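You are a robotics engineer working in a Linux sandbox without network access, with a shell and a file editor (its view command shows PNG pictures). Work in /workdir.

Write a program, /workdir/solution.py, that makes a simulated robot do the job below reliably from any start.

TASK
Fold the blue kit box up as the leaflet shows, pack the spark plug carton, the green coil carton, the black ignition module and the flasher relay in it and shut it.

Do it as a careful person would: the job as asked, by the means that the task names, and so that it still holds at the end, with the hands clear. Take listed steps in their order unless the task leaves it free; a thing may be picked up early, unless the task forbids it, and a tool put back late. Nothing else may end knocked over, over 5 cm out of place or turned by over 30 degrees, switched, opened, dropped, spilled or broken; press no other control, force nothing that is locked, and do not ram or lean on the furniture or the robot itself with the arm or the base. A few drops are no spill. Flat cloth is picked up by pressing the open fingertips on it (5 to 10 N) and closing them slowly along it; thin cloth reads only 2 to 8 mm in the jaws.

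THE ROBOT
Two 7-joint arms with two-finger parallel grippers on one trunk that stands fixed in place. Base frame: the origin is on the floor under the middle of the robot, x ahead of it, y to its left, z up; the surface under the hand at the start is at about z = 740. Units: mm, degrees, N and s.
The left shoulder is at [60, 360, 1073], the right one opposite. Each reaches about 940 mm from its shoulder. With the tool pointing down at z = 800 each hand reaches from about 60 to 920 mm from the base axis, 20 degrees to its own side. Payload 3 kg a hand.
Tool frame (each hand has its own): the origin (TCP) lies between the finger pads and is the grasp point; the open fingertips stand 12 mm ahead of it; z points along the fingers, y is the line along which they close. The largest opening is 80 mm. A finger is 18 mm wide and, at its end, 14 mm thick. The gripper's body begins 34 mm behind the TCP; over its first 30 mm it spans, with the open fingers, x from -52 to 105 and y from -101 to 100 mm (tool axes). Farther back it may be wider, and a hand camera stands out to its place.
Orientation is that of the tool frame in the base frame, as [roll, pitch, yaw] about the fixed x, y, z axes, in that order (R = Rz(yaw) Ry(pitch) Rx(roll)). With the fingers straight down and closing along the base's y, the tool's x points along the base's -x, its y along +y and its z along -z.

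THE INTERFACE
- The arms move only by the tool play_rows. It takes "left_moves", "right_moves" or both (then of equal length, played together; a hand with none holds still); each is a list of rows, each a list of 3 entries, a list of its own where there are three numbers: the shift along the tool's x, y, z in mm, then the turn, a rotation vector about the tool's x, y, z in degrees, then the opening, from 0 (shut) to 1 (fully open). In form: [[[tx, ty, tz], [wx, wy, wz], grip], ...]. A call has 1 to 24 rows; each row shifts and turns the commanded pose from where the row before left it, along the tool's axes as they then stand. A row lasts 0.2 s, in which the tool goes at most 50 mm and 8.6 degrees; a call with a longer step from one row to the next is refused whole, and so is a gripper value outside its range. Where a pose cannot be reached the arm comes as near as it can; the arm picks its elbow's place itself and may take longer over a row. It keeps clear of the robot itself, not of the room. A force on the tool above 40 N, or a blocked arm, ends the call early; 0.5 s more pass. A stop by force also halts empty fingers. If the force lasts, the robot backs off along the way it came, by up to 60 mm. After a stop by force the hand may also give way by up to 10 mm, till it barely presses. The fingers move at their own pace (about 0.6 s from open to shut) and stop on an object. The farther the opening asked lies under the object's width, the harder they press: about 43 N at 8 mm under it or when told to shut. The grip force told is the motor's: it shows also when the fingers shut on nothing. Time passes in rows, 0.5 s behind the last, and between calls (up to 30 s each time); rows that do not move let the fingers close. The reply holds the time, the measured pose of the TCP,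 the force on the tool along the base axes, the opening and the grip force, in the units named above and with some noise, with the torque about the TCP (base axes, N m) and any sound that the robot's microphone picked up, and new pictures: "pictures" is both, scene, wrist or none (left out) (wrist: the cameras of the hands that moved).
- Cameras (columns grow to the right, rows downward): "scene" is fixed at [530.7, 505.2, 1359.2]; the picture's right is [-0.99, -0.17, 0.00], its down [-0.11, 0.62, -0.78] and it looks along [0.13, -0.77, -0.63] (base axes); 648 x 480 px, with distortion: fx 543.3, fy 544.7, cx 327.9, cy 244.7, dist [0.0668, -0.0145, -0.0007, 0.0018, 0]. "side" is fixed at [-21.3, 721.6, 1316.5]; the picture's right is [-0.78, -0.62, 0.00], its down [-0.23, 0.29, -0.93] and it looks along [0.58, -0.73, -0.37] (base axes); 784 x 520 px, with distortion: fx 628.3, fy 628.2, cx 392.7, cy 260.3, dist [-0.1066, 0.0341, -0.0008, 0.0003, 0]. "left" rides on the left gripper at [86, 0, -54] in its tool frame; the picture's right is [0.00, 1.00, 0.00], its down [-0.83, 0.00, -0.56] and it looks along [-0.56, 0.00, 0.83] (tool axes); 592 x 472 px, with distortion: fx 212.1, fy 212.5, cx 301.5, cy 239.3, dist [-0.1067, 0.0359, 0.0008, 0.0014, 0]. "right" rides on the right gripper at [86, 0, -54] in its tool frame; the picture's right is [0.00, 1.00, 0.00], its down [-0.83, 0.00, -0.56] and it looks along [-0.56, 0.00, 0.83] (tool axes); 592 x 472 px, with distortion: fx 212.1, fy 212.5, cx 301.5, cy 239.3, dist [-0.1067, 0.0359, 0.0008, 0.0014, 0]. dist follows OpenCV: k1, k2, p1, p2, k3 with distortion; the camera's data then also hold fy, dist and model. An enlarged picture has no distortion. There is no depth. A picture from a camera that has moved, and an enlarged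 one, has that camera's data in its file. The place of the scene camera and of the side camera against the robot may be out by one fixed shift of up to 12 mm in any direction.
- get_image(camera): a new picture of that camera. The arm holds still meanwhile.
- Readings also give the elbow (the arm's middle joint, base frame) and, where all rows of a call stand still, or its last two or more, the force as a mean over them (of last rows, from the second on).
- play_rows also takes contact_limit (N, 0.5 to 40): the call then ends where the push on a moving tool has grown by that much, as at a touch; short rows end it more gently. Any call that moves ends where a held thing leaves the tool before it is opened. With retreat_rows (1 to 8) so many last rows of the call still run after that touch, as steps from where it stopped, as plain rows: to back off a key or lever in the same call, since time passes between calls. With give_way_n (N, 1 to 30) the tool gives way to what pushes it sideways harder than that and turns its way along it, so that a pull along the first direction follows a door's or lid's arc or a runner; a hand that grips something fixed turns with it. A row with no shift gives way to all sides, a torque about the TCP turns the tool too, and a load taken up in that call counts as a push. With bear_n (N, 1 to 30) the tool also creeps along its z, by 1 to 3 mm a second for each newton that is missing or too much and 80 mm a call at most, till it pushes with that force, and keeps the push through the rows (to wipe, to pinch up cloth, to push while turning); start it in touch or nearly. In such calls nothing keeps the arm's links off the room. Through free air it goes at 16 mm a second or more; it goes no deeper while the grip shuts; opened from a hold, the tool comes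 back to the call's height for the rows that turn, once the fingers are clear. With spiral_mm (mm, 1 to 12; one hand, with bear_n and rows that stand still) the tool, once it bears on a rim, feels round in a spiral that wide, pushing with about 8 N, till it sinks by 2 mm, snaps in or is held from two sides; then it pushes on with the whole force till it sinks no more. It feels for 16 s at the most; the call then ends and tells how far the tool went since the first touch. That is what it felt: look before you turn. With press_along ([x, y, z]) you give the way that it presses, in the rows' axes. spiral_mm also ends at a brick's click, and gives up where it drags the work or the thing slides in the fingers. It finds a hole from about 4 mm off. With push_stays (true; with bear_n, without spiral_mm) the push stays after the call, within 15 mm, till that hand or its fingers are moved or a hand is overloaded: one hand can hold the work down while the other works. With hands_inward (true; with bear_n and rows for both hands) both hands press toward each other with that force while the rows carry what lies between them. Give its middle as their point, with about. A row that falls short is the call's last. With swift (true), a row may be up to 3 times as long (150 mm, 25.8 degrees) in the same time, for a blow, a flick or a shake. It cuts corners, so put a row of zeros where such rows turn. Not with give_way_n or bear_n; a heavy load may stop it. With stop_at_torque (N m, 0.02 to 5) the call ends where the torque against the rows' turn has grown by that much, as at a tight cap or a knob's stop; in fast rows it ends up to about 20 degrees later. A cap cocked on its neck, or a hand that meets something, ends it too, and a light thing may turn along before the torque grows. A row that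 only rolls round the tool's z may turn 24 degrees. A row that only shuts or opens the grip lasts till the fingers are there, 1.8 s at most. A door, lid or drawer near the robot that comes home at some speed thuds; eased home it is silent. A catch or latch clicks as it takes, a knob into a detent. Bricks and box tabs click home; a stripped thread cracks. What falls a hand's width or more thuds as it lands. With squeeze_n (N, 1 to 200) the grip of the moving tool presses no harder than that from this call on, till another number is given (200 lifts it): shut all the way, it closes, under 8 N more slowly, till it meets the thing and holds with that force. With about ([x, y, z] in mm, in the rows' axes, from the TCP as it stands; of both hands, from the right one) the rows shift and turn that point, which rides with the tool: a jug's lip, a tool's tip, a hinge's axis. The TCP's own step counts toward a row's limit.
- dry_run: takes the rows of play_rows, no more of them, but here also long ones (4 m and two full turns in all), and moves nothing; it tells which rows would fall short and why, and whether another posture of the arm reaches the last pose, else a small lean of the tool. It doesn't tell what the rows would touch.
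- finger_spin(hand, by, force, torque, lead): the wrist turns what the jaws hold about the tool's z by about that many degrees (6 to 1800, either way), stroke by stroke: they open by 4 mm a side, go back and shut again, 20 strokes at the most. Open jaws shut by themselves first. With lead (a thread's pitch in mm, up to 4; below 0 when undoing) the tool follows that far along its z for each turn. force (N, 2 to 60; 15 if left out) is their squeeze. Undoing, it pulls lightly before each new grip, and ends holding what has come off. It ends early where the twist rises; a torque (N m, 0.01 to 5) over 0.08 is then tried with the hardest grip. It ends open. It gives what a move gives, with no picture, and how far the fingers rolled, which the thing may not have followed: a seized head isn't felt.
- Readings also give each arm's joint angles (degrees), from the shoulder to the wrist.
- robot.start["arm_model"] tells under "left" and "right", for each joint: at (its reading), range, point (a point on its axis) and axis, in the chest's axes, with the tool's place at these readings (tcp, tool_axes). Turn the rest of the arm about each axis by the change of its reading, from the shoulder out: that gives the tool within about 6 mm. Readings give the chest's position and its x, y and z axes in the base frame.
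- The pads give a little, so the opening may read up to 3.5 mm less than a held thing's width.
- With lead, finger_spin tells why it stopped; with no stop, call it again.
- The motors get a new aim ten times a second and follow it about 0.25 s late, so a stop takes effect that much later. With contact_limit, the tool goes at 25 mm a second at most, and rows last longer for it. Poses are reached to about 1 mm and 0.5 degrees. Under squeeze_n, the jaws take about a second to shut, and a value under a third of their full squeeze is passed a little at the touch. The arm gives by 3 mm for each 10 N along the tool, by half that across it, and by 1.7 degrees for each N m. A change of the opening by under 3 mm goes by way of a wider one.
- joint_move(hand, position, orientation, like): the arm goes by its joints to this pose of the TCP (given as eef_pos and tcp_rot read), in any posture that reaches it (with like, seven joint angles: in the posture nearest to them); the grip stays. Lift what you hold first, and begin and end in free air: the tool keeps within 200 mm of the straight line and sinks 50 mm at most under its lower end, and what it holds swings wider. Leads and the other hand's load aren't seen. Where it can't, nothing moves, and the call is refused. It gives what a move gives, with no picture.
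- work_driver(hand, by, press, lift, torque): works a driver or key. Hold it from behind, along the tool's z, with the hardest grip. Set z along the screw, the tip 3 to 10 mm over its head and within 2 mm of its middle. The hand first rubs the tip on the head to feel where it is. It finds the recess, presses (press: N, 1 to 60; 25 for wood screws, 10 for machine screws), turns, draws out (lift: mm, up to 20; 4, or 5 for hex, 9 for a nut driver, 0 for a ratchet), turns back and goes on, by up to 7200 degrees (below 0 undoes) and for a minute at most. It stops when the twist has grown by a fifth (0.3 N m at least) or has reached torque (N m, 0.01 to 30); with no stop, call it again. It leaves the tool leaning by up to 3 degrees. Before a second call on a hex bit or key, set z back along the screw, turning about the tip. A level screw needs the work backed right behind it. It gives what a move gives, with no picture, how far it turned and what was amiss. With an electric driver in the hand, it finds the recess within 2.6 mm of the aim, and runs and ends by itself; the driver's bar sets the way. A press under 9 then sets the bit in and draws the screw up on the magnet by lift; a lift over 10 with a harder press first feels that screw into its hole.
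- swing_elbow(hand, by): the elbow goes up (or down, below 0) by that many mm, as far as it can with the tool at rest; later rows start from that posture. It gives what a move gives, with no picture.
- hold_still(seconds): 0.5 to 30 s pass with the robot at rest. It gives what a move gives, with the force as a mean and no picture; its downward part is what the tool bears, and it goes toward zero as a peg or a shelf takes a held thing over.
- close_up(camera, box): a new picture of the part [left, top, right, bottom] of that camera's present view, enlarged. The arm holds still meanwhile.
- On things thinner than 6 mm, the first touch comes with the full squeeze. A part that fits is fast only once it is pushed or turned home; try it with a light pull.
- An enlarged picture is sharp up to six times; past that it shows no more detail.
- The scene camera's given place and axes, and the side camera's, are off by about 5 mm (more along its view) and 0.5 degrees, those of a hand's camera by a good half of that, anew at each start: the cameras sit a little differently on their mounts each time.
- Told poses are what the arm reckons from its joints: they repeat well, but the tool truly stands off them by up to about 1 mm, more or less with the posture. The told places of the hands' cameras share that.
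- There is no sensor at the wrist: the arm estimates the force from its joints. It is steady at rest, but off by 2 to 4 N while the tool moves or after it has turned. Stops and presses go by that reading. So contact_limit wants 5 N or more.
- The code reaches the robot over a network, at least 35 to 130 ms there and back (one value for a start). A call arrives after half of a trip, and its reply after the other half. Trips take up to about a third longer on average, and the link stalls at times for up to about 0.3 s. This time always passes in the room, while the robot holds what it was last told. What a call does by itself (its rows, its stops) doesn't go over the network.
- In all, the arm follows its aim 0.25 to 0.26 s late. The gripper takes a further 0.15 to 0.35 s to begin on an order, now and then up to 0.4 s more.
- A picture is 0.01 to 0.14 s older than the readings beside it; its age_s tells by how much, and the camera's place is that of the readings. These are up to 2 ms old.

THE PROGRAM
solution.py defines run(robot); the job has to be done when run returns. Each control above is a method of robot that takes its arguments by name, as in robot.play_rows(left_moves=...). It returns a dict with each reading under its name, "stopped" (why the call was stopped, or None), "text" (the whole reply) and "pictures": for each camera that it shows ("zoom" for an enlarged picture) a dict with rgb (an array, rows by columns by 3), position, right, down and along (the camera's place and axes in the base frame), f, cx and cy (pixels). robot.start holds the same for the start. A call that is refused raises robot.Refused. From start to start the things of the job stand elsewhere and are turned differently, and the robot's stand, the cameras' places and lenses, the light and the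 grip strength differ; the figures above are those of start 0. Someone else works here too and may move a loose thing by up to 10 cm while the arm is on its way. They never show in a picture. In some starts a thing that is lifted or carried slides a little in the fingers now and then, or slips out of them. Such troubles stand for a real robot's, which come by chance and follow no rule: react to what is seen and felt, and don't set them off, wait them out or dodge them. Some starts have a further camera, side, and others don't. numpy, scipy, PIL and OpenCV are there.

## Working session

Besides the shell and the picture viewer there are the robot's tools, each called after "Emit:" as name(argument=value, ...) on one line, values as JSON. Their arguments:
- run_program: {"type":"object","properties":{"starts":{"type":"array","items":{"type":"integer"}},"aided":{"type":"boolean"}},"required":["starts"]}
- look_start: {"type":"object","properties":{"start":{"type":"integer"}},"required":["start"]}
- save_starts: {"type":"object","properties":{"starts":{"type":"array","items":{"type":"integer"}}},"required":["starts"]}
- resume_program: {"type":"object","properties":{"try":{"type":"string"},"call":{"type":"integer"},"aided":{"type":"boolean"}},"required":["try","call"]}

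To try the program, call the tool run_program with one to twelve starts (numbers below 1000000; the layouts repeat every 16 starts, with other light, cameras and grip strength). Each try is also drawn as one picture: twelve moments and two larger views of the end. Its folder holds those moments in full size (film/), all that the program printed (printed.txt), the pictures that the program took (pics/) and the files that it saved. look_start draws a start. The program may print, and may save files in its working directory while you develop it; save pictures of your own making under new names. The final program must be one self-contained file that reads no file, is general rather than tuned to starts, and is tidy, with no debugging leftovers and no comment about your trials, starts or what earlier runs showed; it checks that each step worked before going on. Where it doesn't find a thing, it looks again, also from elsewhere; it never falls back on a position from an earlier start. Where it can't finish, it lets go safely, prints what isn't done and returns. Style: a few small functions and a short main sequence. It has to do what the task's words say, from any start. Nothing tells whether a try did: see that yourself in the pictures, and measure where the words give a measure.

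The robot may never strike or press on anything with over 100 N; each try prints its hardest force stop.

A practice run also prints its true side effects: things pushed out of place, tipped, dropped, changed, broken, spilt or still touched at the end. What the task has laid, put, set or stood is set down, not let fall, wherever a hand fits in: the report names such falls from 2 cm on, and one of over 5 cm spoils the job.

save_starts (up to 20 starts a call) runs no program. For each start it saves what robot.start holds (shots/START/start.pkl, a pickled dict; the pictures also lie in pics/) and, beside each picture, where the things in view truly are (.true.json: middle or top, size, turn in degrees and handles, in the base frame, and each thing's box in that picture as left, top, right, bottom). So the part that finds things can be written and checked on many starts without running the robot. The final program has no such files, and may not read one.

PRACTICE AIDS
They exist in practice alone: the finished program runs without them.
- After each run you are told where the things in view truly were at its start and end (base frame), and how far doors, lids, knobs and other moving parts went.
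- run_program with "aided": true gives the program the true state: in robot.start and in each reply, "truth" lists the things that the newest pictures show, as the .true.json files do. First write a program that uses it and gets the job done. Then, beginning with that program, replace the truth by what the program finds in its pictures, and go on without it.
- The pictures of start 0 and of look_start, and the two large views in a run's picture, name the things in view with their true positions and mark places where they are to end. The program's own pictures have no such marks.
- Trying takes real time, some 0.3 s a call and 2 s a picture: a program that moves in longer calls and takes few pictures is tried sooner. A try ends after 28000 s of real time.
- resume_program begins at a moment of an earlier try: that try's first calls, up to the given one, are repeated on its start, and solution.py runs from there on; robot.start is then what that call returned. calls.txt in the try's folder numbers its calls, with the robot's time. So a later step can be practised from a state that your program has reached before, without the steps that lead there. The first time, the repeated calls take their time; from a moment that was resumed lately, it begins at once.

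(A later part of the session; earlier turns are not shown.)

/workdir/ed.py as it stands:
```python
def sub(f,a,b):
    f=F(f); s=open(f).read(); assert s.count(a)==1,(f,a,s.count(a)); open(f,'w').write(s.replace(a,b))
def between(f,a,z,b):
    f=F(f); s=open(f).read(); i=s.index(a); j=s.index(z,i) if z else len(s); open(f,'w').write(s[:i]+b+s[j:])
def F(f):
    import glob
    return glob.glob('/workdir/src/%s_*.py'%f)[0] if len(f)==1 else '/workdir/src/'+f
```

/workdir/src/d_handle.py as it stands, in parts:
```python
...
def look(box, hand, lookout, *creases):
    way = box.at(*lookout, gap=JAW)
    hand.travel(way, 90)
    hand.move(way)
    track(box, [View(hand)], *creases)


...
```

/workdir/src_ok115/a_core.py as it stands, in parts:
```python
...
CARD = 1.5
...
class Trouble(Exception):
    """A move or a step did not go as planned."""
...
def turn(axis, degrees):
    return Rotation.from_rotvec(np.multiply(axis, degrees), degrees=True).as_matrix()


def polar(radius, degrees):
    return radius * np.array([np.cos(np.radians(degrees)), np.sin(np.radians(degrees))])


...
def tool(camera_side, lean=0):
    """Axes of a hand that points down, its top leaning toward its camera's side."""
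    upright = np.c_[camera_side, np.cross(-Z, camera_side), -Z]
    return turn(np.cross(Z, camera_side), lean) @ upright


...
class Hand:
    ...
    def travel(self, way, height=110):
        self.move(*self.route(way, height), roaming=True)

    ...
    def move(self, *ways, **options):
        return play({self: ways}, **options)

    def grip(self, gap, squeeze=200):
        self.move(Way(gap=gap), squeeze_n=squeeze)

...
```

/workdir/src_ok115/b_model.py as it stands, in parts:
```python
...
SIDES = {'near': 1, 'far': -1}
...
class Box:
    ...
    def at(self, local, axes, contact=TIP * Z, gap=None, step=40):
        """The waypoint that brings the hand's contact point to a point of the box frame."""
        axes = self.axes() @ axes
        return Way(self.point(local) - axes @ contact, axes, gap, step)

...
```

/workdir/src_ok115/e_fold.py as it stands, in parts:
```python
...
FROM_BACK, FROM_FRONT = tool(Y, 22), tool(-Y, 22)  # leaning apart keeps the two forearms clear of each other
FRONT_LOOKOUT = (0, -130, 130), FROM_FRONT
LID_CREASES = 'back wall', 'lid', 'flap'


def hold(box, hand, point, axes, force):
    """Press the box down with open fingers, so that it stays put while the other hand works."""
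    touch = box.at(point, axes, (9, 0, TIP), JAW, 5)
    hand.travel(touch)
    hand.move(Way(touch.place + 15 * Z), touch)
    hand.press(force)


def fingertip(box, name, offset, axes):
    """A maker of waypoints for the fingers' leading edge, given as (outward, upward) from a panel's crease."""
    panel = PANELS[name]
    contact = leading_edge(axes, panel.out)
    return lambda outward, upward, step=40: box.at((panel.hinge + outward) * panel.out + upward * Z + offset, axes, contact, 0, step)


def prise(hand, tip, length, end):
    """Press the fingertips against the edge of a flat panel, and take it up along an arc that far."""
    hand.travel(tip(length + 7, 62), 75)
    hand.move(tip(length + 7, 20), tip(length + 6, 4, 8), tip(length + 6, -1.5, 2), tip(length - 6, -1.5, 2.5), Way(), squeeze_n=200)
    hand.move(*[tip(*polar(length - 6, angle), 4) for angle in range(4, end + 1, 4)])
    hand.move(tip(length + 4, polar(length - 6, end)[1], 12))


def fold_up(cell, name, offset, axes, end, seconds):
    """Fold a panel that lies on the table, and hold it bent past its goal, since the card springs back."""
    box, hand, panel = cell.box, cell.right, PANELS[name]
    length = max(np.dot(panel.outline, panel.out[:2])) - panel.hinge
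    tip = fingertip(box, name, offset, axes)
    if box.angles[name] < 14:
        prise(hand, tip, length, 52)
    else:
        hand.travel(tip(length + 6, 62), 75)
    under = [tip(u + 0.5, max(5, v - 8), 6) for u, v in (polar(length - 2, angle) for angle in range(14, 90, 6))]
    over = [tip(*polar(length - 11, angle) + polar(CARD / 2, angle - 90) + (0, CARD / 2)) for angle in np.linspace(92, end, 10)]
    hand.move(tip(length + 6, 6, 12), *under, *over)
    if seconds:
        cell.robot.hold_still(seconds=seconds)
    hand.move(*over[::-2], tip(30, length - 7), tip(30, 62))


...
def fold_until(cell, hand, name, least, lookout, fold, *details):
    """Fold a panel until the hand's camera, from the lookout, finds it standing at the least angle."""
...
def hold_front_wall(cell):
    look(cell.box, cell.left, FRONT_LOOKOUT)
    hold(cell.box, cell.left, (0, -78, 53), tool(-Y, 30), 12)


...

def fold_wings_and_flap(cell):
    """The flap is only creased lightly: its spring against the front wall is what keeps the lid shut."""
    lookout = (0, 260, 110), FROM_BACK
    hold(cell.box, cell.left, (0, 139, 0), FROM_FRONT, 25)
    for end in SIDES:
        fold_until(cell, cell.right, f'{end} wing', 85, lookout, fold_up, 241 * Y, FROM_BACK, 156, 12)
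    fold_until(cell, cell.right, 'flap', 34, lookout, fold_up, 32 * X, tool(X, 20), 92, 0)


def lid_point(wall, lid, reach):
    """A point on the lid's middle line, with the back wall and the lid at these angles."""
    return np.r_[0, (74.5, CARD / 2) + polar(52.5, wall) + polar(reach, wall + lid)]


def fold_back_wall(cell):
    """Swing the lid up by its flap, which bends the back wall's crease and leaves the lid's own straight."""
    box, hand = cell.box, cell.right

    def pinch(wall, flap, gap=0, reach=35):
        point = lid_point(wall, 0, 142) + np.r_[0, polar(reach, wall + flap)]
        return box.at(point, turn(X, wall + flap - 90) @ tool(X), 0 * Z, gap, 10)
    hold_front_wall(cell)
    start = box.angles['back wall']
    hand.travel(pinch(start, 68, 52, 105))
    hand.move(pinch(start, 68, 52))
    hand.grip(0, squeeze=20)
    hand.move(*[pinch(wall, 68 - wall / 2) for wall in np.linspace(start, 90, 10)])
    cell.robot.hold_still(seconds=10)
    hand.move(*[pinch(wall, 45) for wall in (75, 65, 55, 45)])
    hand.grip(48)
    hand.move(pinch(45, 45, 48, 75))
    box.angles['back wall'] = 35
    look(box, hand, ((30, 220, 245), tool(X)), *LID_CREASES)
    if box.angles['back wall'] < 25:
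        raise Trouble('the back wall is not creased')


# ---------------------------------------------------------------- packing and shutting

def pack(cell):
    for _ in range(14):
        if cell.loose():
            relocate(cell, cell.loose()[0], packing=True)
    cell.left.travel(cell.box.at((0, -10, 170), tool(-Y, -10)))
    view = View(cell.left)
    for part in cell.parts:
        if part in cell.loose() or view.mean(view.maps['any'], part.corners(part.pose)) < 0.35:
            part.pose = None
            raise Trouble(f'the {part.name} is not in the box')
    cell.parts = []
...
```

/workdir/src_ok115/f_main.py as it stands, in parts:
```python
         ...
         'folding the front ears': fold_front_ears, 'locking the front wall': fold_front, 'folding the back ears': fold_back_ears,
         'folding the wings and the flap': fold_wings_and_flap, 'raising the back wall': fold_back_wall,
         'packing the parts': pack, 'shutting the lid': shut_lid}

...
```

```bash
cd /workdir && d=$(ls runs | tail -1); echo $d; ./lf $d '' 50; sort -k2 -n runs/$d/arms.txt | head -2 | cut -c1-170
```

```text
120_start153
scooped #6 [596. -118. 180.] [None, 7.8, 38.6] top z 793.0
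pinched #10 [596. -118. 180.] [None, 8.5, 50.9] top z 793.0
[1.3 -0.1 -3.5] 1.7
20 #14 [596. -118. 180.] [None, 9.7, 40.1] top z 793.0
[2.4 2.3 -2. ]
28 #18 [597. -119. 180.] [None, 12.1, 32.0] top z 793.0
[0.5 0.9 -2.5]
36 #22 [597. -119. 180.] [None, 13.5, 24.0] top z 793.0
[0.2 0.8 -4.4]
50 #26 [597. -119. 180.] [None, 13.5, 22.3] top z 793.0
[-0.8 0.3 -0.9]
70 #30 [597. -120. 180.] [None, 14.1, 21.8] top z 793.0
[0.7 0.2 -1.7]
90 #34 [597. -120. 180.] [79.7, 13.0, 21.7] top z 793.0
[1.8 -0.1 -1.1]
let go #41 [597. -121. 179.] [None, 1.9, 24.6] top z 793.0
up #45 [597. -121. 180.] [26.6, None, 24.6] top z 793.0
flat #54 [597. -121. 180.] [0.1, -0.2, 24.6] top z 793.0
released #58 [597. -121. 180.] [1.7, -0.2, 24.6] top z 793.0
later #62 [597. -121. 180.] [1.7, -0.2, 24.6] top z 793.0
31 30 knob/hand door 163 p [597 -43 806] [ 362  369 1198] [-13  57  48 108 -29  19 -48] [ 549 -177  972] [ 151 -248 1365] [ 77  14 -52 122 -12  60  32]
27 113 knob/hand door 80 p [597 -43 806] [ 362  369 1198] [-13  57  48 108 -29  19 -48] [ 549 -257  963] [ 143 -331 1387] [ 71   1 -58 134  -4  45  16]
```

```bash
cd /workdir; cat > e1.py <<'E'
from ed import *
sub('e','''FRONT_LOOKOUT = (0, -130, 130), FROM_FRONT
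''','''FRONT_LOOKOUT = (0, -130, 130), FROM_FRONT
LID_LOOKOUT = (0, 260, 110), FROM_BACK
AT_FLAP = 32 * X, tool(X, 20)
''')
between('e','def fold_wings_and_flap(','# ---------------------------------------------------------------- packing','''def lid_point(wall, lid, reach):
    """A point on the lid's middle line, with the back wall and the lid at these angles."""
    return np.r_[0, (74.5, CARD / 2) + polar(52.5, wall) + polar(reach, wall + lid)]


def hold_lid(cell):
    """Hold the lid flat on the table; if it stands up, ease it down first."""
    box, hand, raised = cell.box, cell.right, cell.box.angles['back wall']
    if raised > 8:
        hold_front_wall(cell)
        arc = [box.at(lid_point(wall, 0, 110) + Z, tool(Y), gap=0, step=10) for wall in np.linspace(raised + 12, 0, 6)]
        hand.travel(arc[0], 220)
        hand.move(*arc)
        hand.travel(box.at(*LID_LOOKOUT))
    hold(box, cell.left, (0, 139, 0), FROM_FRONT, 25)
    box.angles.update({'back wall': 0, 'lid': 0})


def lift_flap(cell, name):
    prise(cell.right, fingertip(cell.box, name, *AT_FLAP), 45, 52)


def swing_by_flap(box, hand):
    """Scoop the flap's edge into the jaws and swing the lid up, pulled taut so that only the back wall's crease gives."""
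    def pinch(wall, flap, gap=0, reach=35, step=10):
        point = lid_point(wall, 0, 142) + np.r_[45, polar(reach, wall + flap)]
        return box.at(point, turn(X, max(wall + flap, 76 - wall) - 90) @ tool(X), 0 * Z, gap, step)
    start, bend = box.angles['back wall'] + 0.75 * box.angles['lid'], box.angles['flap'] + 0.25 * box.angles['lid']
    hand.travel(pinch(start, max(bend, 27), 26, 46), 85 + 4 * start)
    hand.move(pinch(start, max(bend, 27), 26, 46), pinch(start, bend + 30, 18, step=3),
              *[pinch(start + lift, bend + 33, 18, step=5) for lift in (4, 12)])
    hand.grip(0, squeeze=20)
    hand.move(*[pinch(wall, np.interp(wall - start, (12, 48), (bend + 33, bend / 2)), 0, np.interp(wall - start, (12, 30), (35, 40)))
                for wall in np.linspace(start + 12, 92, 14)])
    cell.robot.hold_still(seconds=10)
    hand.move(*[pinch(wall, bend, 0, 40) for wall in (75, 65, 55, 45)])
    hand.grip(48)
    hand.move(pinch(45, bend, 48, 75))


def fold_back_wall(cell):
    box, hand = cell.box, cell.right
    if box.angles['flap'] < 15:
        hold_lid(cell)
        fold_until(cell, hand, 'flap', 15, LID_LOOKOUT, lift_flap)
    hold_front_wall(cell)
    swing_by_flap(box, hand)
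    box.angles['back wall'] = 35
    look(box, hand, ((30, 220, 245), tool(X)), *LID_CREASES)
    if box.angles['back wall'] < 25:
        raise Trouble('the back wall is not creased')


def fold_wings_and_flap(cell):
    """The flap is only creased lightly: its spring against the front wall is what keeps the lid shut."""
    hold_lid(cell)
    for end in SIDES:
        fold_until(cell, cell.right, f'{end} wing', 85, LID_LOOKOUT, fold_up, 241 * Y, FROM_BACK, 156, 12)
    fold_until(cell, cell.right, 'flap', 39, LID_LOOKOUT, fold_up, *AT_FLAP, 92, 0)


'''.replace('cell.robot.hold_still','hand.robot.hold_still'))
sub('f',"""         'folding the wings and the flap': fold_wings_and_flap, 'raising the back wall': fold_back_wall,
         'packing""","""         'raising the back wall': fold_back_wall, 'folding the wings and the flap': fold_wings_and_flap,
         'lifting the lid off the table': fold_back_wall, 'packing""")
E
python3 e1.py && ./mk 6 9 114_start153 4
```

```text
(no output)
```

Emit:
resume_program(try="114_start153", call=418, aided=true)

```text
start 153: the program ran to its end; ended at 1076 s after 224 calls; force stops 0; side effects: none; picture: runs/121_start153/film.png
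truly, at the start (base frame, mm): blue kit box middle [667.0, -218.0, 741.0], turned -6.0 degrees; spark plug carton middle [727.0, -511.0, 752.0], turned -112.0 degrees; blue kit box inside top [667.0, -217.0, 742.0], turned -6.0 degrees; green coil carton middle [570.0, -546.0, 762.0], turned -95.0 degrees; black ignition module middle [673.0, 182.0, 751.0], turned -128.0 degrees; flasher relay middle [547.0, 131.0, 760.0], turned -85.0 degrees; blue kit box left lid wing middle [584.0, -8.0, 741.0], turned to 0.0 degrees (shut 90.0, open 0.0); blue kit box left front ear middle [546.0, -308.0, 741.0], turned to -0.0 degrees (shut 90.0, open 0.0); blue kit box left back ear middle [566.0, -108.0, 741.0], turned to 0.0 degrees (shut 90.0, open 0.0); blue kit box inner wall middle [652.0, -375.0, 741.0], turned to -0.0 degrees (shut 90.0, open 0.0); blue kit box wall top middle [654.0, -347.0, 741.0], turned to -0.0 degrees (shut 90.0, open 0.0); blue kit box lid flap middle [695.0, 71.0, 741.0], turned to 0.0 degrees (shut 90.0, open 0.0); blue kit box lid middle [686.0, -22.0, 741.0], turned to 0.0 degrees (shut 90.0, open 0.0); blue kit box front wall middle [657.0, -319.0, 741.0], turned to -0.0 degrees (shut 90.0, open 0.0); blue kit box back wall middle [677.0, -118.0, 741.0], turned to -0.0 degrees (shut 90.0, open 0.0); blue kit box left side middle [555.0, -207.0, 741.0], turned to -0.0 degrees (shut 90.0, open 0.0)
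truly, at the end (base frame, mm): blue kit box middle [598.0, -127.0, 741.0], turned 180.0 degrees; spark plug carton middle [697.0, -594.0, 752.0], turned -113.0 degrees; blue kit box inside top [598.0, -128.0, 742.0], turned 180.0 degrees; green coil carton middle [620.0, -530.0, 762.0], turned 0.0 degrees; black ignition module middle [673.0, 182.0, 751.0], turned -128.0 degrees; flasher relay middle [545.0, 190.0, 760.0], turned -47.0 degrees; blue kit box lid flap middle [596.0, -382.0, 850.0], turned to 42.4 degrees (shut 90.0, open 0.0); blue kit box right lid wing middle [514.0, -305.0, 817.0], turned to 89.7 degrees (shut 90.0, open 0.0); blue kit box lid middle [597.0, -311.0, 797.0], turned to -1.3 degrees (shut 90.0, open 0.0); blue kit box left lid wing middle [679.0, -306.0, 817.0], turned to 90.8 degrees (shut 90.0, open 0.0); blue kit box back wall middle [597.0, -225.0, 753.0], turned to 28.0 degrees (shut 90.0, open 0.0); blue kit box right back ear middle [539.0, -199.0, 767.0], turned to 89.5 degrees (shut 90.0, open 0.0); blue kit box wall top middle [599.0, -55.0, 793.0], turned to 90.2 degrees (shut 90.0, open 0.0); blue kit box left back ear middle [656.0, -199.0, 767.0], turned to 91.0 degrees (shut 90.0, open 0.0); blue kit box front wall middle [599.0, -52.0, 767.0], turned to 89.5 degrees (shut 90.0, open 0.0); blue kit box right front ear middle [542.0, -54.0, 767.0], turned to 89.6 degrees (shut 90.0, open 0.0)
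truly, parts that move: blue kit box left lid wing turns from 90 (shut) to 0 (open) degrees: 0 at the start, 0 to 152.9 on the way, 90.8 at the end; blue kit box left front ear turns from 90 (shut) to 0 (open) degrees: -0 at the start, -0 to 89.9 on the way, 89.6 at the end; blue kit box left back ear turns from 90 (shut) to 0 (open) degrees: 0 at the start, 0 to 91.4 on the way, 91 at the end; blue kit box inner wall turns from 90 (shut) to 0 (open) degrees: -0 at the start, -0 to 89.2 on the way, 89 at the end; blue kit box wall top turns from 90 (shut) to 0 (open) degrees: -0 at the start, -0 to 90.2 on the way, 90.2 at the end; blue kit box lid flap turns from 90 (shut) to 0 (open) degrees: 0 at the start, 0 to 91.2 on the way, 42.4 at the end; blue kit box lid turns from 90 (shut) to 0 (open) degrees: 0 at the start, -2.1 to 11.1 on the way, -1.3 at the end; blue kit box front wall turns from 90 (shut) to 0 (open) degrees: -0 at the start, -0 to 90.5 on the way, 89.5 at the end
```

```bash
cd /workdir && d=$(ls runs | tail -1); echo $d; ./lf $d '' 50 | sed -E 's/ [NF]BE=[^ ]*//g'; sort -k2 -n runs/$d/arms.txt | head -3 | cut -c1-170; sort -k5 -n runs/$d/arms.txt | head -3 | cut -c1-170
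```

```text
121_start153
STEP 6 fold_back_wall #0 t=683 real 0
 #13 t=698 box lr [597.2 -117.2 179.5] err [2.2 0.8 -0.5]
 #27 pick coil carton right [571.6 -545.4 774. ] roll -94 lean 0 w 43.9
 #39 put coil carton [620. -530. 774.]
 #42 t=730 box lr [597.3 -117.2 179.5] err [2.3 0.8 -0.5]
 #54 t=750 box r [596.8 -118.7 179.4] err [1.8 -0.7 -0.6]
 #65 t=770 box r [596.8 -119. 179.5] err [0.8 0. -0.5] flap=21/21
 #72 t=778 box l [594.8 -119.3 179.2] err [-1.2 -1.3 -0.8] flap=21/21
 #91 t=829 box r [597.8 -119.8 179.1] err [1.8 0.2 0.1] BW=34/35 flap=21/20
STEP 7 fold_wings_and_flap #91 t=829 real 171
 #103 t=843 box lr [598.1 -120.8 179.2] err [2.1 -0.8 0.2] BW=34/34 flap=21/20
 #113 t=857 box l [594.8 -121.5 179. ] err [-1.2 -1.5 -0. ] BW=34 flap=21/20
 #135 t=892 box r [598.5 -121.2 179.2] err [1.5 -0.2 0.2] BW=0/4 flap=21/20
 #148 t=929 box r [599.2 -121.3 179.5] err [1.2 -0.3 -0.5] BW=0/4 flap=21/20 NWG=92/90
 #151 t=932 box r [599.1 -121.3 179.4] err [1.1 -0.3 -0.6] BW=0/4 flap=21/20 NWG=92/90
 #162 t=966 box r [599.7 -121.3 179.3] err [1.7 -0.3 -0.7] BW=0/4 flap=21/20 NWG=92/90 FWG=92/91
 #165 t=969 box r [599.8 -121.3 179.3] err [1.8 -0.3 -0.7] BW=0/4 flap=20/20 NWG=92/90 FWG=92/91
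 #179 t=992 box r [600.4 -121.6 179.2] err [1.4 -0.6 -0.8] BW=0/4 flap=50/50 NWG=92/90 FWG=92/91
STEP 8 fold_back_wall #179 t=992 real 345
 #188 t=1004 box lr [597.7 -121.9 181. ] err [-0.3 -1.9 2. ] BW=0/4 flap=50/50 NWG=92/90 FWG=92/91
 #198 t=1018 box l [596.8 -121.5 179.1] err [-1.2 -1.5 0.1] flap=50/50 NWG=92/90 FWG=92
 #214 t=1062 box r [606.8 -123.6 178.6] err [7.8 6.4 -0.4] BW=37 flap=39/43 NWG=92/90 FWG=92
END #214 t=1062 real 422
206 24 knob/hand door 311 p [599 -44 806] [ 363  371 1193] [-13  58  48 107 -31  20 -47] [ 550 -170  971] [  88 -100 1270] [102  49 -83 119  26  66   5]
207 24 knob/hand door 311 h [599 -44 806] [ 363  371 1193] [-13  58  48 107 -31  20 -47] [ 550 -170  971] [  88 -100 1270] [102  49 -83 119  26  66   5]
171 25 knob/hand door 170 p [ 594 -265  756] [ 336  188 1039] [ 19  88  58  52 -55  47 -31] [ 569 -402  790] [ 266 -242 1297] [ 41  34 -36 132  96  14 -79]
88 206 knob/hand door 29 p [597 -43 806] [ 363  373 1194] [-14  58  49 108 -32  20 -47] [ 561 -339  997] [ 130 -383 1390] [ 65  -5 -62 133  -6  49   8]
87 251 knob/hand door 75 p [597 -43 806] [ 363  373 1194] [-14  58  49 108 -32  20 -47] [ 545 -361  945] [ 160 -336 1383] [ 61   6 -68 135  39  52 -33]
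82 192 knob/hand door 93 p [596 -42 806] [ 363  373 1194] [-14  58  49 108 -32  19 -47] [ 547 -307  944] [ 151 -319 1384] [ 76   7 -75 136  39  47 -26]
```

```bash
cd /workdir && wc -l src/* && cat src/a_core.py src/b_model.py
```

```text
  205 src/a_core.py
   20 src/arms.py
  128 src/b_model.py
  247 src/c_see.py
  350 src/d_handle.py
   87 src/dev.py
   15 src/dev0.py
  325 src/e_fold.py
   47 src/f_main.py
 1424 total
"""Fold the kit box from its flat blank, pack the four parts in it and shut it.

Units are mm, degrees and N. The box frame has its origin on the table under the middle of
the floor panel, +y toward the lid and +x toward the side that faces the robot at work.
"""
from collections import namedtuple
from contextlib import suppress
from itertools import product

import cv2
import numpy as np
from scipy.ndimage import label, map_coordinates
from scipy.optimize import least_squares
from scipy.spatial.distance import cdist
from scipy.spatial.transform import Rotation

X, Y, Z = np.eye(3)
TABLE = 740.0
CARD = 1.5
TIP = 12.5  # from the TCP to the fingers' ends
JAW = 80.0
WORK_AREA = (670, -200)  # about the middle of the table
WORK_POSE = (590, -110, 180)  # where the box suits both arms
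LOOKOUTS = [((583, 200), (583, -420)), ((673, 200), (673, -450)), ((620, -20), (560, -480))]  # left and right hand
DIVIDE = -150  # parts left of this y are the left hand's
MIDDLE = (0, 60, 0)  # the blank's centre of mass
TRIES = 6  # for each step
DRAG_GAIN = 1.3  # card lags behind the fingers that slide it

Way = namedtuple('Way', 'place axes gap step', defaults=(None, None, None, 40))


class Trouble(Exception):
    """A move or a step did not go as planned."""


class Slip(Trouble):
    """What a hand held has left it."""


def turn(axis, degrees):
    return Rotation.from_rotvec(np.multiply(axis, degrees), degrees=True).as_matrix()


def polar(radius, degrees):
    return radius * np.array([np.cos(np.radians(degrees)), np.sin(np.radians(degrees))])


def wrap(degrees, period=360):
    return (degrees + period / 2) % period - period / 2


def tool(camera_side, lean=0):
    """Axes of a hand that points down, its top leaning toward its camera's side."""
    upright = np.c_[camera_side, np.cross(-Z, camera_side), -Z]
    return turn(np.cross(Z, camera_side), lean) @ upright


def leading_edge(axes, out):
    """The lower edge of the shut fingers' end that faces against the direction out, in tool axes."""
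    corners = np.array([(x, y, TIP) for x in (-9, 9) for y in (-14, 14)])
    for direction in (out, Z):
        along = corners @ axes.T @ direction
        corners = corners[along < along.min() + 0.1]
    return corners.mean(0)


# ---------------------------------------------------------------- moving

class Hand:
    """One arm: its commanded pose, its last readings and its camera's correction."""

    def __init__(self, robot, name):
        self.robot, self.name, self.side = robot, name, 1 if name == 'left' else -1
        self.reply, self.clicks, self.laden = robot.start, 0, False
        self.gap = float(np.clip(self.read('width'), 0, JAW))
        self.place, self.axes = self.measured()
        self.mount, self.gains = np.zeros(6), np.ones(3, np.float32)

    def read(self, key):
        return np.array(self.reply[f'{self.name}_{key}'], float)

    def measured(self):
        return self.read('eef_pos'), Rotation.from_euler('xyz', self.read('tcp_rot'), degrees=True).as_matrix()

    def undrift(self):
        """Bring the commanded pose of a hand in free air back to the measured one."""
        place, axes = self.measured()
        twist = Rotation.from_matrix(axes.T @ self.axes).as_rotvec(degrees=True)
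        self.place = place + np.clip(self.place - place, -0.8, 0.8)
        self.axes = axes @ turn(np.clip(twist, -0.4, 0.4), 1)

    def rows(self, ways, swing):
        """The rows that lead through the waypoints, each with the pose it ends at."""
        place, axes, gap, rows = self.place, self.axes, self.gap, []
        for way in ways:
            shift = np.zeros(3) if way.place is None else way.place - place
            twist = np.zeros(3) if way.axes is None else Rotation.from_matrix(axes.T @ way.axes).as_rotvec(degrees=True)
            gap = gap if way.gap is None else way.gap
            count = int(max(np.linalg.norm(shift) / way.step, np.linalg.norm(twist) / swing)) + 1
            for _ in range(count):
                row = [(axes.T @ shift / count).tolist(), (twist / count).tolist(), float(gap / JAW)]
                place, axes = place + shift / count, axes @ turn(twist, 1 / count)
                rows.append((row, (place, axes, gap)))
        return rows

    def roll(self, axes):
        """The hand's turn about the vertical, counted within the range of its wrist."""
        return wrap(np.degrees(np.arctan2(-axes[1, 0], -axes[0, 0])) + 75 * self.side) - 75 * self.side

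    def strain(self, axes):
        """How far these axes turn the wrist from its easiest posture."""
        return abs(self.roll(axes) + 30 * self.side)

    def route(self, way, height):
        """Waypoints that lead up to that height over the table, and across to above the given one."""
        start, above = (np.r_[place[:2], max(place[2], TABLE + height)] for place in (self.place, way.place))
        rolls = self.roll(self.axes), self.roll(way.axes)
        halfway = [Way((start + above) / 2, turn(Z, np.diff(rolls)[0] / 2) @ self.axes)] if np.ptp(rolls) > 150 else []
        return [Way(start), *halfway, Way(above, way.axes, way.gap)]

    def reaches(self, way):
        shoulder = np.array([60, 360 * self.side, 1073])
        if np.linalg.norm(way.place - 300 * way.axes[:, 2] - shoulder) > 775:
            return False
        rows = self.rows([step._replace(step=4000) for step in (*self.route(way, 110), way)], swing=360)
        return 'fall short' not in self.robot.dry_run(**{f'{self.name}_moves': [row for row, _ in rows]})['text']

    def travel(self, way, height=110):
        self.move(*self.route(way, height), roaming=True)

    def posture(self, angles):
        """The tool's pose at these joint angles, followed by how far the elbow lies left of the shoulder-wrist line."""
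        model, axes, origin, joints = self.robot.start['arm_model'][self.name], np.eye(3), np.zeros(3), []
        for angle, zero, point, axis in zip(angles, model['at'], model['point'], model['axis']):
            joints.append(axes @ point + origin)
            axes = axes @ turn(axis, angle - zero)
            origin = joints[-1] - axes @ point
        leftward = np.cross(Z, joints[6] - joints[0])
        return np.r_[joints[6], 300 * axes.ravel(), (joints[3] - joints[0]) @ leftward / np.linalg.norm(leftward)]

    def take_posture(self, angles):
        flip = 180 * (angles[1] < 0)  # the shoulder has two ways to point the upper arm
        like = [wrap(angles[0] + flip), abs(angles[1]), wrap(angles[2] + flip), *angles[3:]]
        orientation = Rotation.from_matrix(self.axes).as_euler('xyz', degrees=True)
        with suppress(self.robot.Refused):
            self.reply = self.robot.joint_move(hand=self.name, position=self.place.tolist(),
                                               orientation=orientation.tolist(), like=[*map(float, like)])
            if self.reply['stopped']:
                self.place, self.axes = self.measured()
                raise Trouble(self.reply['stopped'])

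    def mind_elbow(self, bound_for):
        """Swing the wandering elbow to the left, off the wall and the other forearm; small swings leave the hand still."""
        angles = taken = self.read('joint angles')
        *pose, tilt = self.posture(angles)
        wanted = 150 if self.name == 'left' else np.interp(min(self.place[1], bound_for[1]), (-550, -280), (180, 75))
        if abs(tilt - wanted) > 35 or angles[1] < 0:
            for goal in np.linspace(tilt, wanted, 16):
                angles = least_squares(lambda trial: self.posture(trial) - [*pose, goal], angles, method='lm').x
                if goal == wanted or angles[1] > 0 and np.abs(angles - taken).max() > 10:
                    self.take_posture(taken := angles)

    def move(self, *ways, **options):
        return play({self: ways}, **options)

    def grip(self, gap, squeeze=200):
        self.move(Way(gap=gap), squeeze_n=squeeze)

    def rise(self, height):
        if self.place[2] < TABLE + height:
            self.move(Way(np.r_[self.place[:2], TABLE + height]))
            self.undrift()

    def press(self, force, gap=None):
        """Bear straight down, and keep bearing until this hand moves again."""
        self.move(*[Way(gap=gap)] * 4, bear_n=force, push_stays=True, press_along=(self.axes.T @ -Z).tolist())


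def play(plans, swing=8, roaming=False, **options):
    """Lead each hand through its waypoints, both at once. True if a feeling move touched."""
    rows = {hand: hand.rows(ways, swing) for hand, ways in plans.items()}
    count, batch = max(map(len, rows.values())), 6 if roaming else 24
    for own in rows.values():
        own += [([[0, 0, 0], [0, 0, 0], own[-1][0][2]], own[-1][1])] * (count - len(own))
    for first in range(0, count, batch):
        parts = {hand: own[first:first + batch] for hand, own in rows.items()}
        moves = {f'{hand.name}_moves': [row for row, _ in part] for hand, part in parts.items()}
        reply = next(iter(plans)).robot.play_rows(**moves, **options)
        fault = reply['stopped'] or ('out of reach' in reply['text'] and 'out of reach')
        for hand, part in parts.items():
            hand.reply, hand.clicks = reply, hand.clicks + reply['text'].count('click')
            hand.place, hand.axes, hand.gap = part[-1][1]
            if fault or 'bear_n' in options:
                hand.place, hand.axes = hand.measured()
        if fault and 'left the tool' in fault:
            raise Slip(fault)
        if reply['stopped'] and 'contact_limit' in options:
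            return True
        if fault:
            raise Trouble(fault)
        for hand, ways in plans.items() if roaming else ():
            hand.mind_elbow(ways[-1].place)
            hand.undrift()
    return False


# ---------------------------------------------------------------- the things

Panel = namedtuple('Panel', 'parent out hinge outline')  # hinge: the crease's distance along out
SIDES = {'near': 1, 'far': -1}


def mirrored(*corners):
    return [*corners, *[(-x, y) for x, y in corners[::-1]]]


def trapezium(half0, y0, half1, y1):
    return mirrored((half0, y0), (half1, y1))


def blank_panels():
    """The blank as it lies flat, parents before their children."""
    panels = {
        'floor': Panel('table', Y, 0, trapezium(86, -74.5, 86, 74.5)),
        'front wall': Panel('floor', -Y, 74.5, trapezium(87, -74.5, 87, -127)),
        'wall top': Panel('front wall', -Y, 127, trapezium(85, -127, 85, -131.5)),
        'inner wall': Panel('wall top', -Y, 131.5, mirrored((84.5, -131.5), (81, -183), (66, -183), (66, -185), (30, -185), (30, -183))),
        'back wall': Panel('floor', Y, 74.5, trapezium(86, 74.5, 86, 127)),
        'lid': Panel('back wall', Y, 127, trapezium(83, 127, 83, 269)),
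        'flap': Panel('lid', Y, 269, trapezium(78.5, 269, 67, 314))}
    for end, sign in SIDES.items():
        for name, parent, out, hinge, outline in (
                ('side', 'floor', sign * X, 86, [(86, -72), (138.5, -72), (138.5, 72), (86, 72)]),
                ('front ear', f'{end} side', -Y, 72, [(88.3, -72), (137, -72), (137, -113), (127, -132.5), (88.3, -132.5)]),
                ('back ear', f'{end} side', Y, 72, [(88.3, 72), (137, 72), (137, 110), (127, 129), (88.3, 129)]),
                ('wing', 'lid', sign * X, 83, [(83, 132.5), (94, 135), (104, 141), (112, 149), (120, 161), (128, 182),
                                               (128, 247), (83, 265)])):
            panels[f'{end} {name}'] = Panel(parent, out, hinge, np.multiply(outline, (sign, 1)))
    return panels


def rim_points(outline, spacing=5):
    corners = np.c_[outline, np.full(len(outline), CARD / 2)]
    return np.concatenate([np.linspace(a, b, int(np.linalg.norm(b - a) / spacing) + 1, endpoint=False)
                           for a, b in zip(corners, np.roll(corners, 1, 0))])


PANELS = blank_panels()
RIMS = {name: rim_points(panel.outline) for name, panel in PANELS.items()}


def branch(name):
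    """A panel and all that hang on it."""
    return [name, *[beyond for child, panel in PANELS.items() if panel.parent == name for beyond in branch(child)]]


class Box:
    """The kit box: its pose (x, y, yaw) on the table and how far each crease is folded."""

    def __init__(self, pose, angles=None):
        self.pose = np.array(pose, float)
        self.angles = angles or dict.fromkeys(PANELS, 0.0)

    def axes(self):
        return turn(Z, self.pose[2])

    def point(self, local):
        return np.asarray(local) @ self.axes().T + [*self.pose[:2], TABLE]

    def at(self, local, axes, contact=TIP * Z, gap=None, step=40):
        """The waypoint that brings the hand's contact point to a point of the box frame."""
        axes = self.axes() @ axes
        return Way(self.point(local) - axes @ contact, axes, gap, step)

    def holds(self, points, margin):
        local = (points - self.point((0, 0, 0))) @ self.axes()
        return self.angles['front wall'] > 70 and (np.abs(local[:, :2]) + margin < (85, 69)).all()

    def panels(self, eye):
        """For each panel, points round the face that is turned to the eye."""
        frames, points = {'table': (self.axes(), self.point((0, 0, 0)))}, []
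        for name, panel in PANELS.items():
            axes, origin = frames[panel.parent]
            crease = panel.hinge * panel.out + CARD / 2 * Z
            own = axes @ turn((panel.out[1], -panel.out[0], 0), self.angles[name])
            frames[name] = own, origin + (axes - own) @ crease
            rim = RIMS[name] @ own.T + frames[name][1]
            points.append(rim + CARD / 2 * np.sign(own[:, 2] @ (eye - rim[0])) * own[:, 2])
        return points

    def rims(self, eye):
        return np.concatenate(self.panels(eye))

    def on_outline(self, eye):
        """Which rim points stand against the background, seen from the eye."""
        shadow, cells = np.zeros((1400, 1400), np.uint8), []
        for rays in (rim - eye for rim in self.panels(eye)):
            cells.append(np.clip(rays[:, :2] / np.maximum(-rays[:, 2:], 1) * (eye[2] - TABLE) + 700, 5, 1395))
            cv2.fillConvexPoly(shadow, cv2.convexHull(np.int32(cells[-1] + 0.5)), 1)
        inner = cv2.erode(cv2.dilate(shadow, np.ones((5, 5))), np.ones((9, 9)))
        return map_coordinates(inner, np.concatenate(cells).T[::-1], order=0) == 0


class Part:
    """A thing to pack. Its shapes (length, width, height, symmetry) are the ways it can rest."""

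    def __init__(self, name, colour, shapes, slot):
        self.name, self.colour, self.shapes, self.slot = name, colour, shapes, slot
        self.shape, self.pose = shapes[0], None

    def rim(self, pose):
        """Points round the part's top, as high as the relay's pins if it is round."""
        corners = self.corners(pose)
        height = self.shape[2] + (10 if self.shape[3] < 90 else 1)
        return rim_points(corners[:len(corners) // 2, :2]) + (TABLE + height) * Z

    def corners(self, pose, shape=None):
        length, width, height, symmetry = shape or self.shape
        if symmetry < 90:
            plan = [polar(width / 2, angle) for angle in range(0, 360, 30)]
        else:
            plan = trapezium(length / 2, -width / 2, length / 2, width / 2)
        corners = np.array([(*corner, z) for z in (0, height) for corner in plan])
        return corners @ turn(Z, pose[2]).T + [*pose[:2], TABLE]


def kit_parts():
    """The parts in packing order, each with its pose in the box frame."""
    return [Part('spark plug carton', 'red', [(88, 24, 24, 180)], (8, 44, 0)),
            Part('ignition module', 'black', [(62, 37, 22, 180), (62, 22, 37, 180)], (3, -18, 90)),
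            Part('flasher relay', 'any', [(30, 30, 32, 15), (33, 29, 27, 180)], (54, -19, 0)),
            Part('coil carton', 'green', [(45, 45, 45, 90)], (-52, -5, 0))]
```

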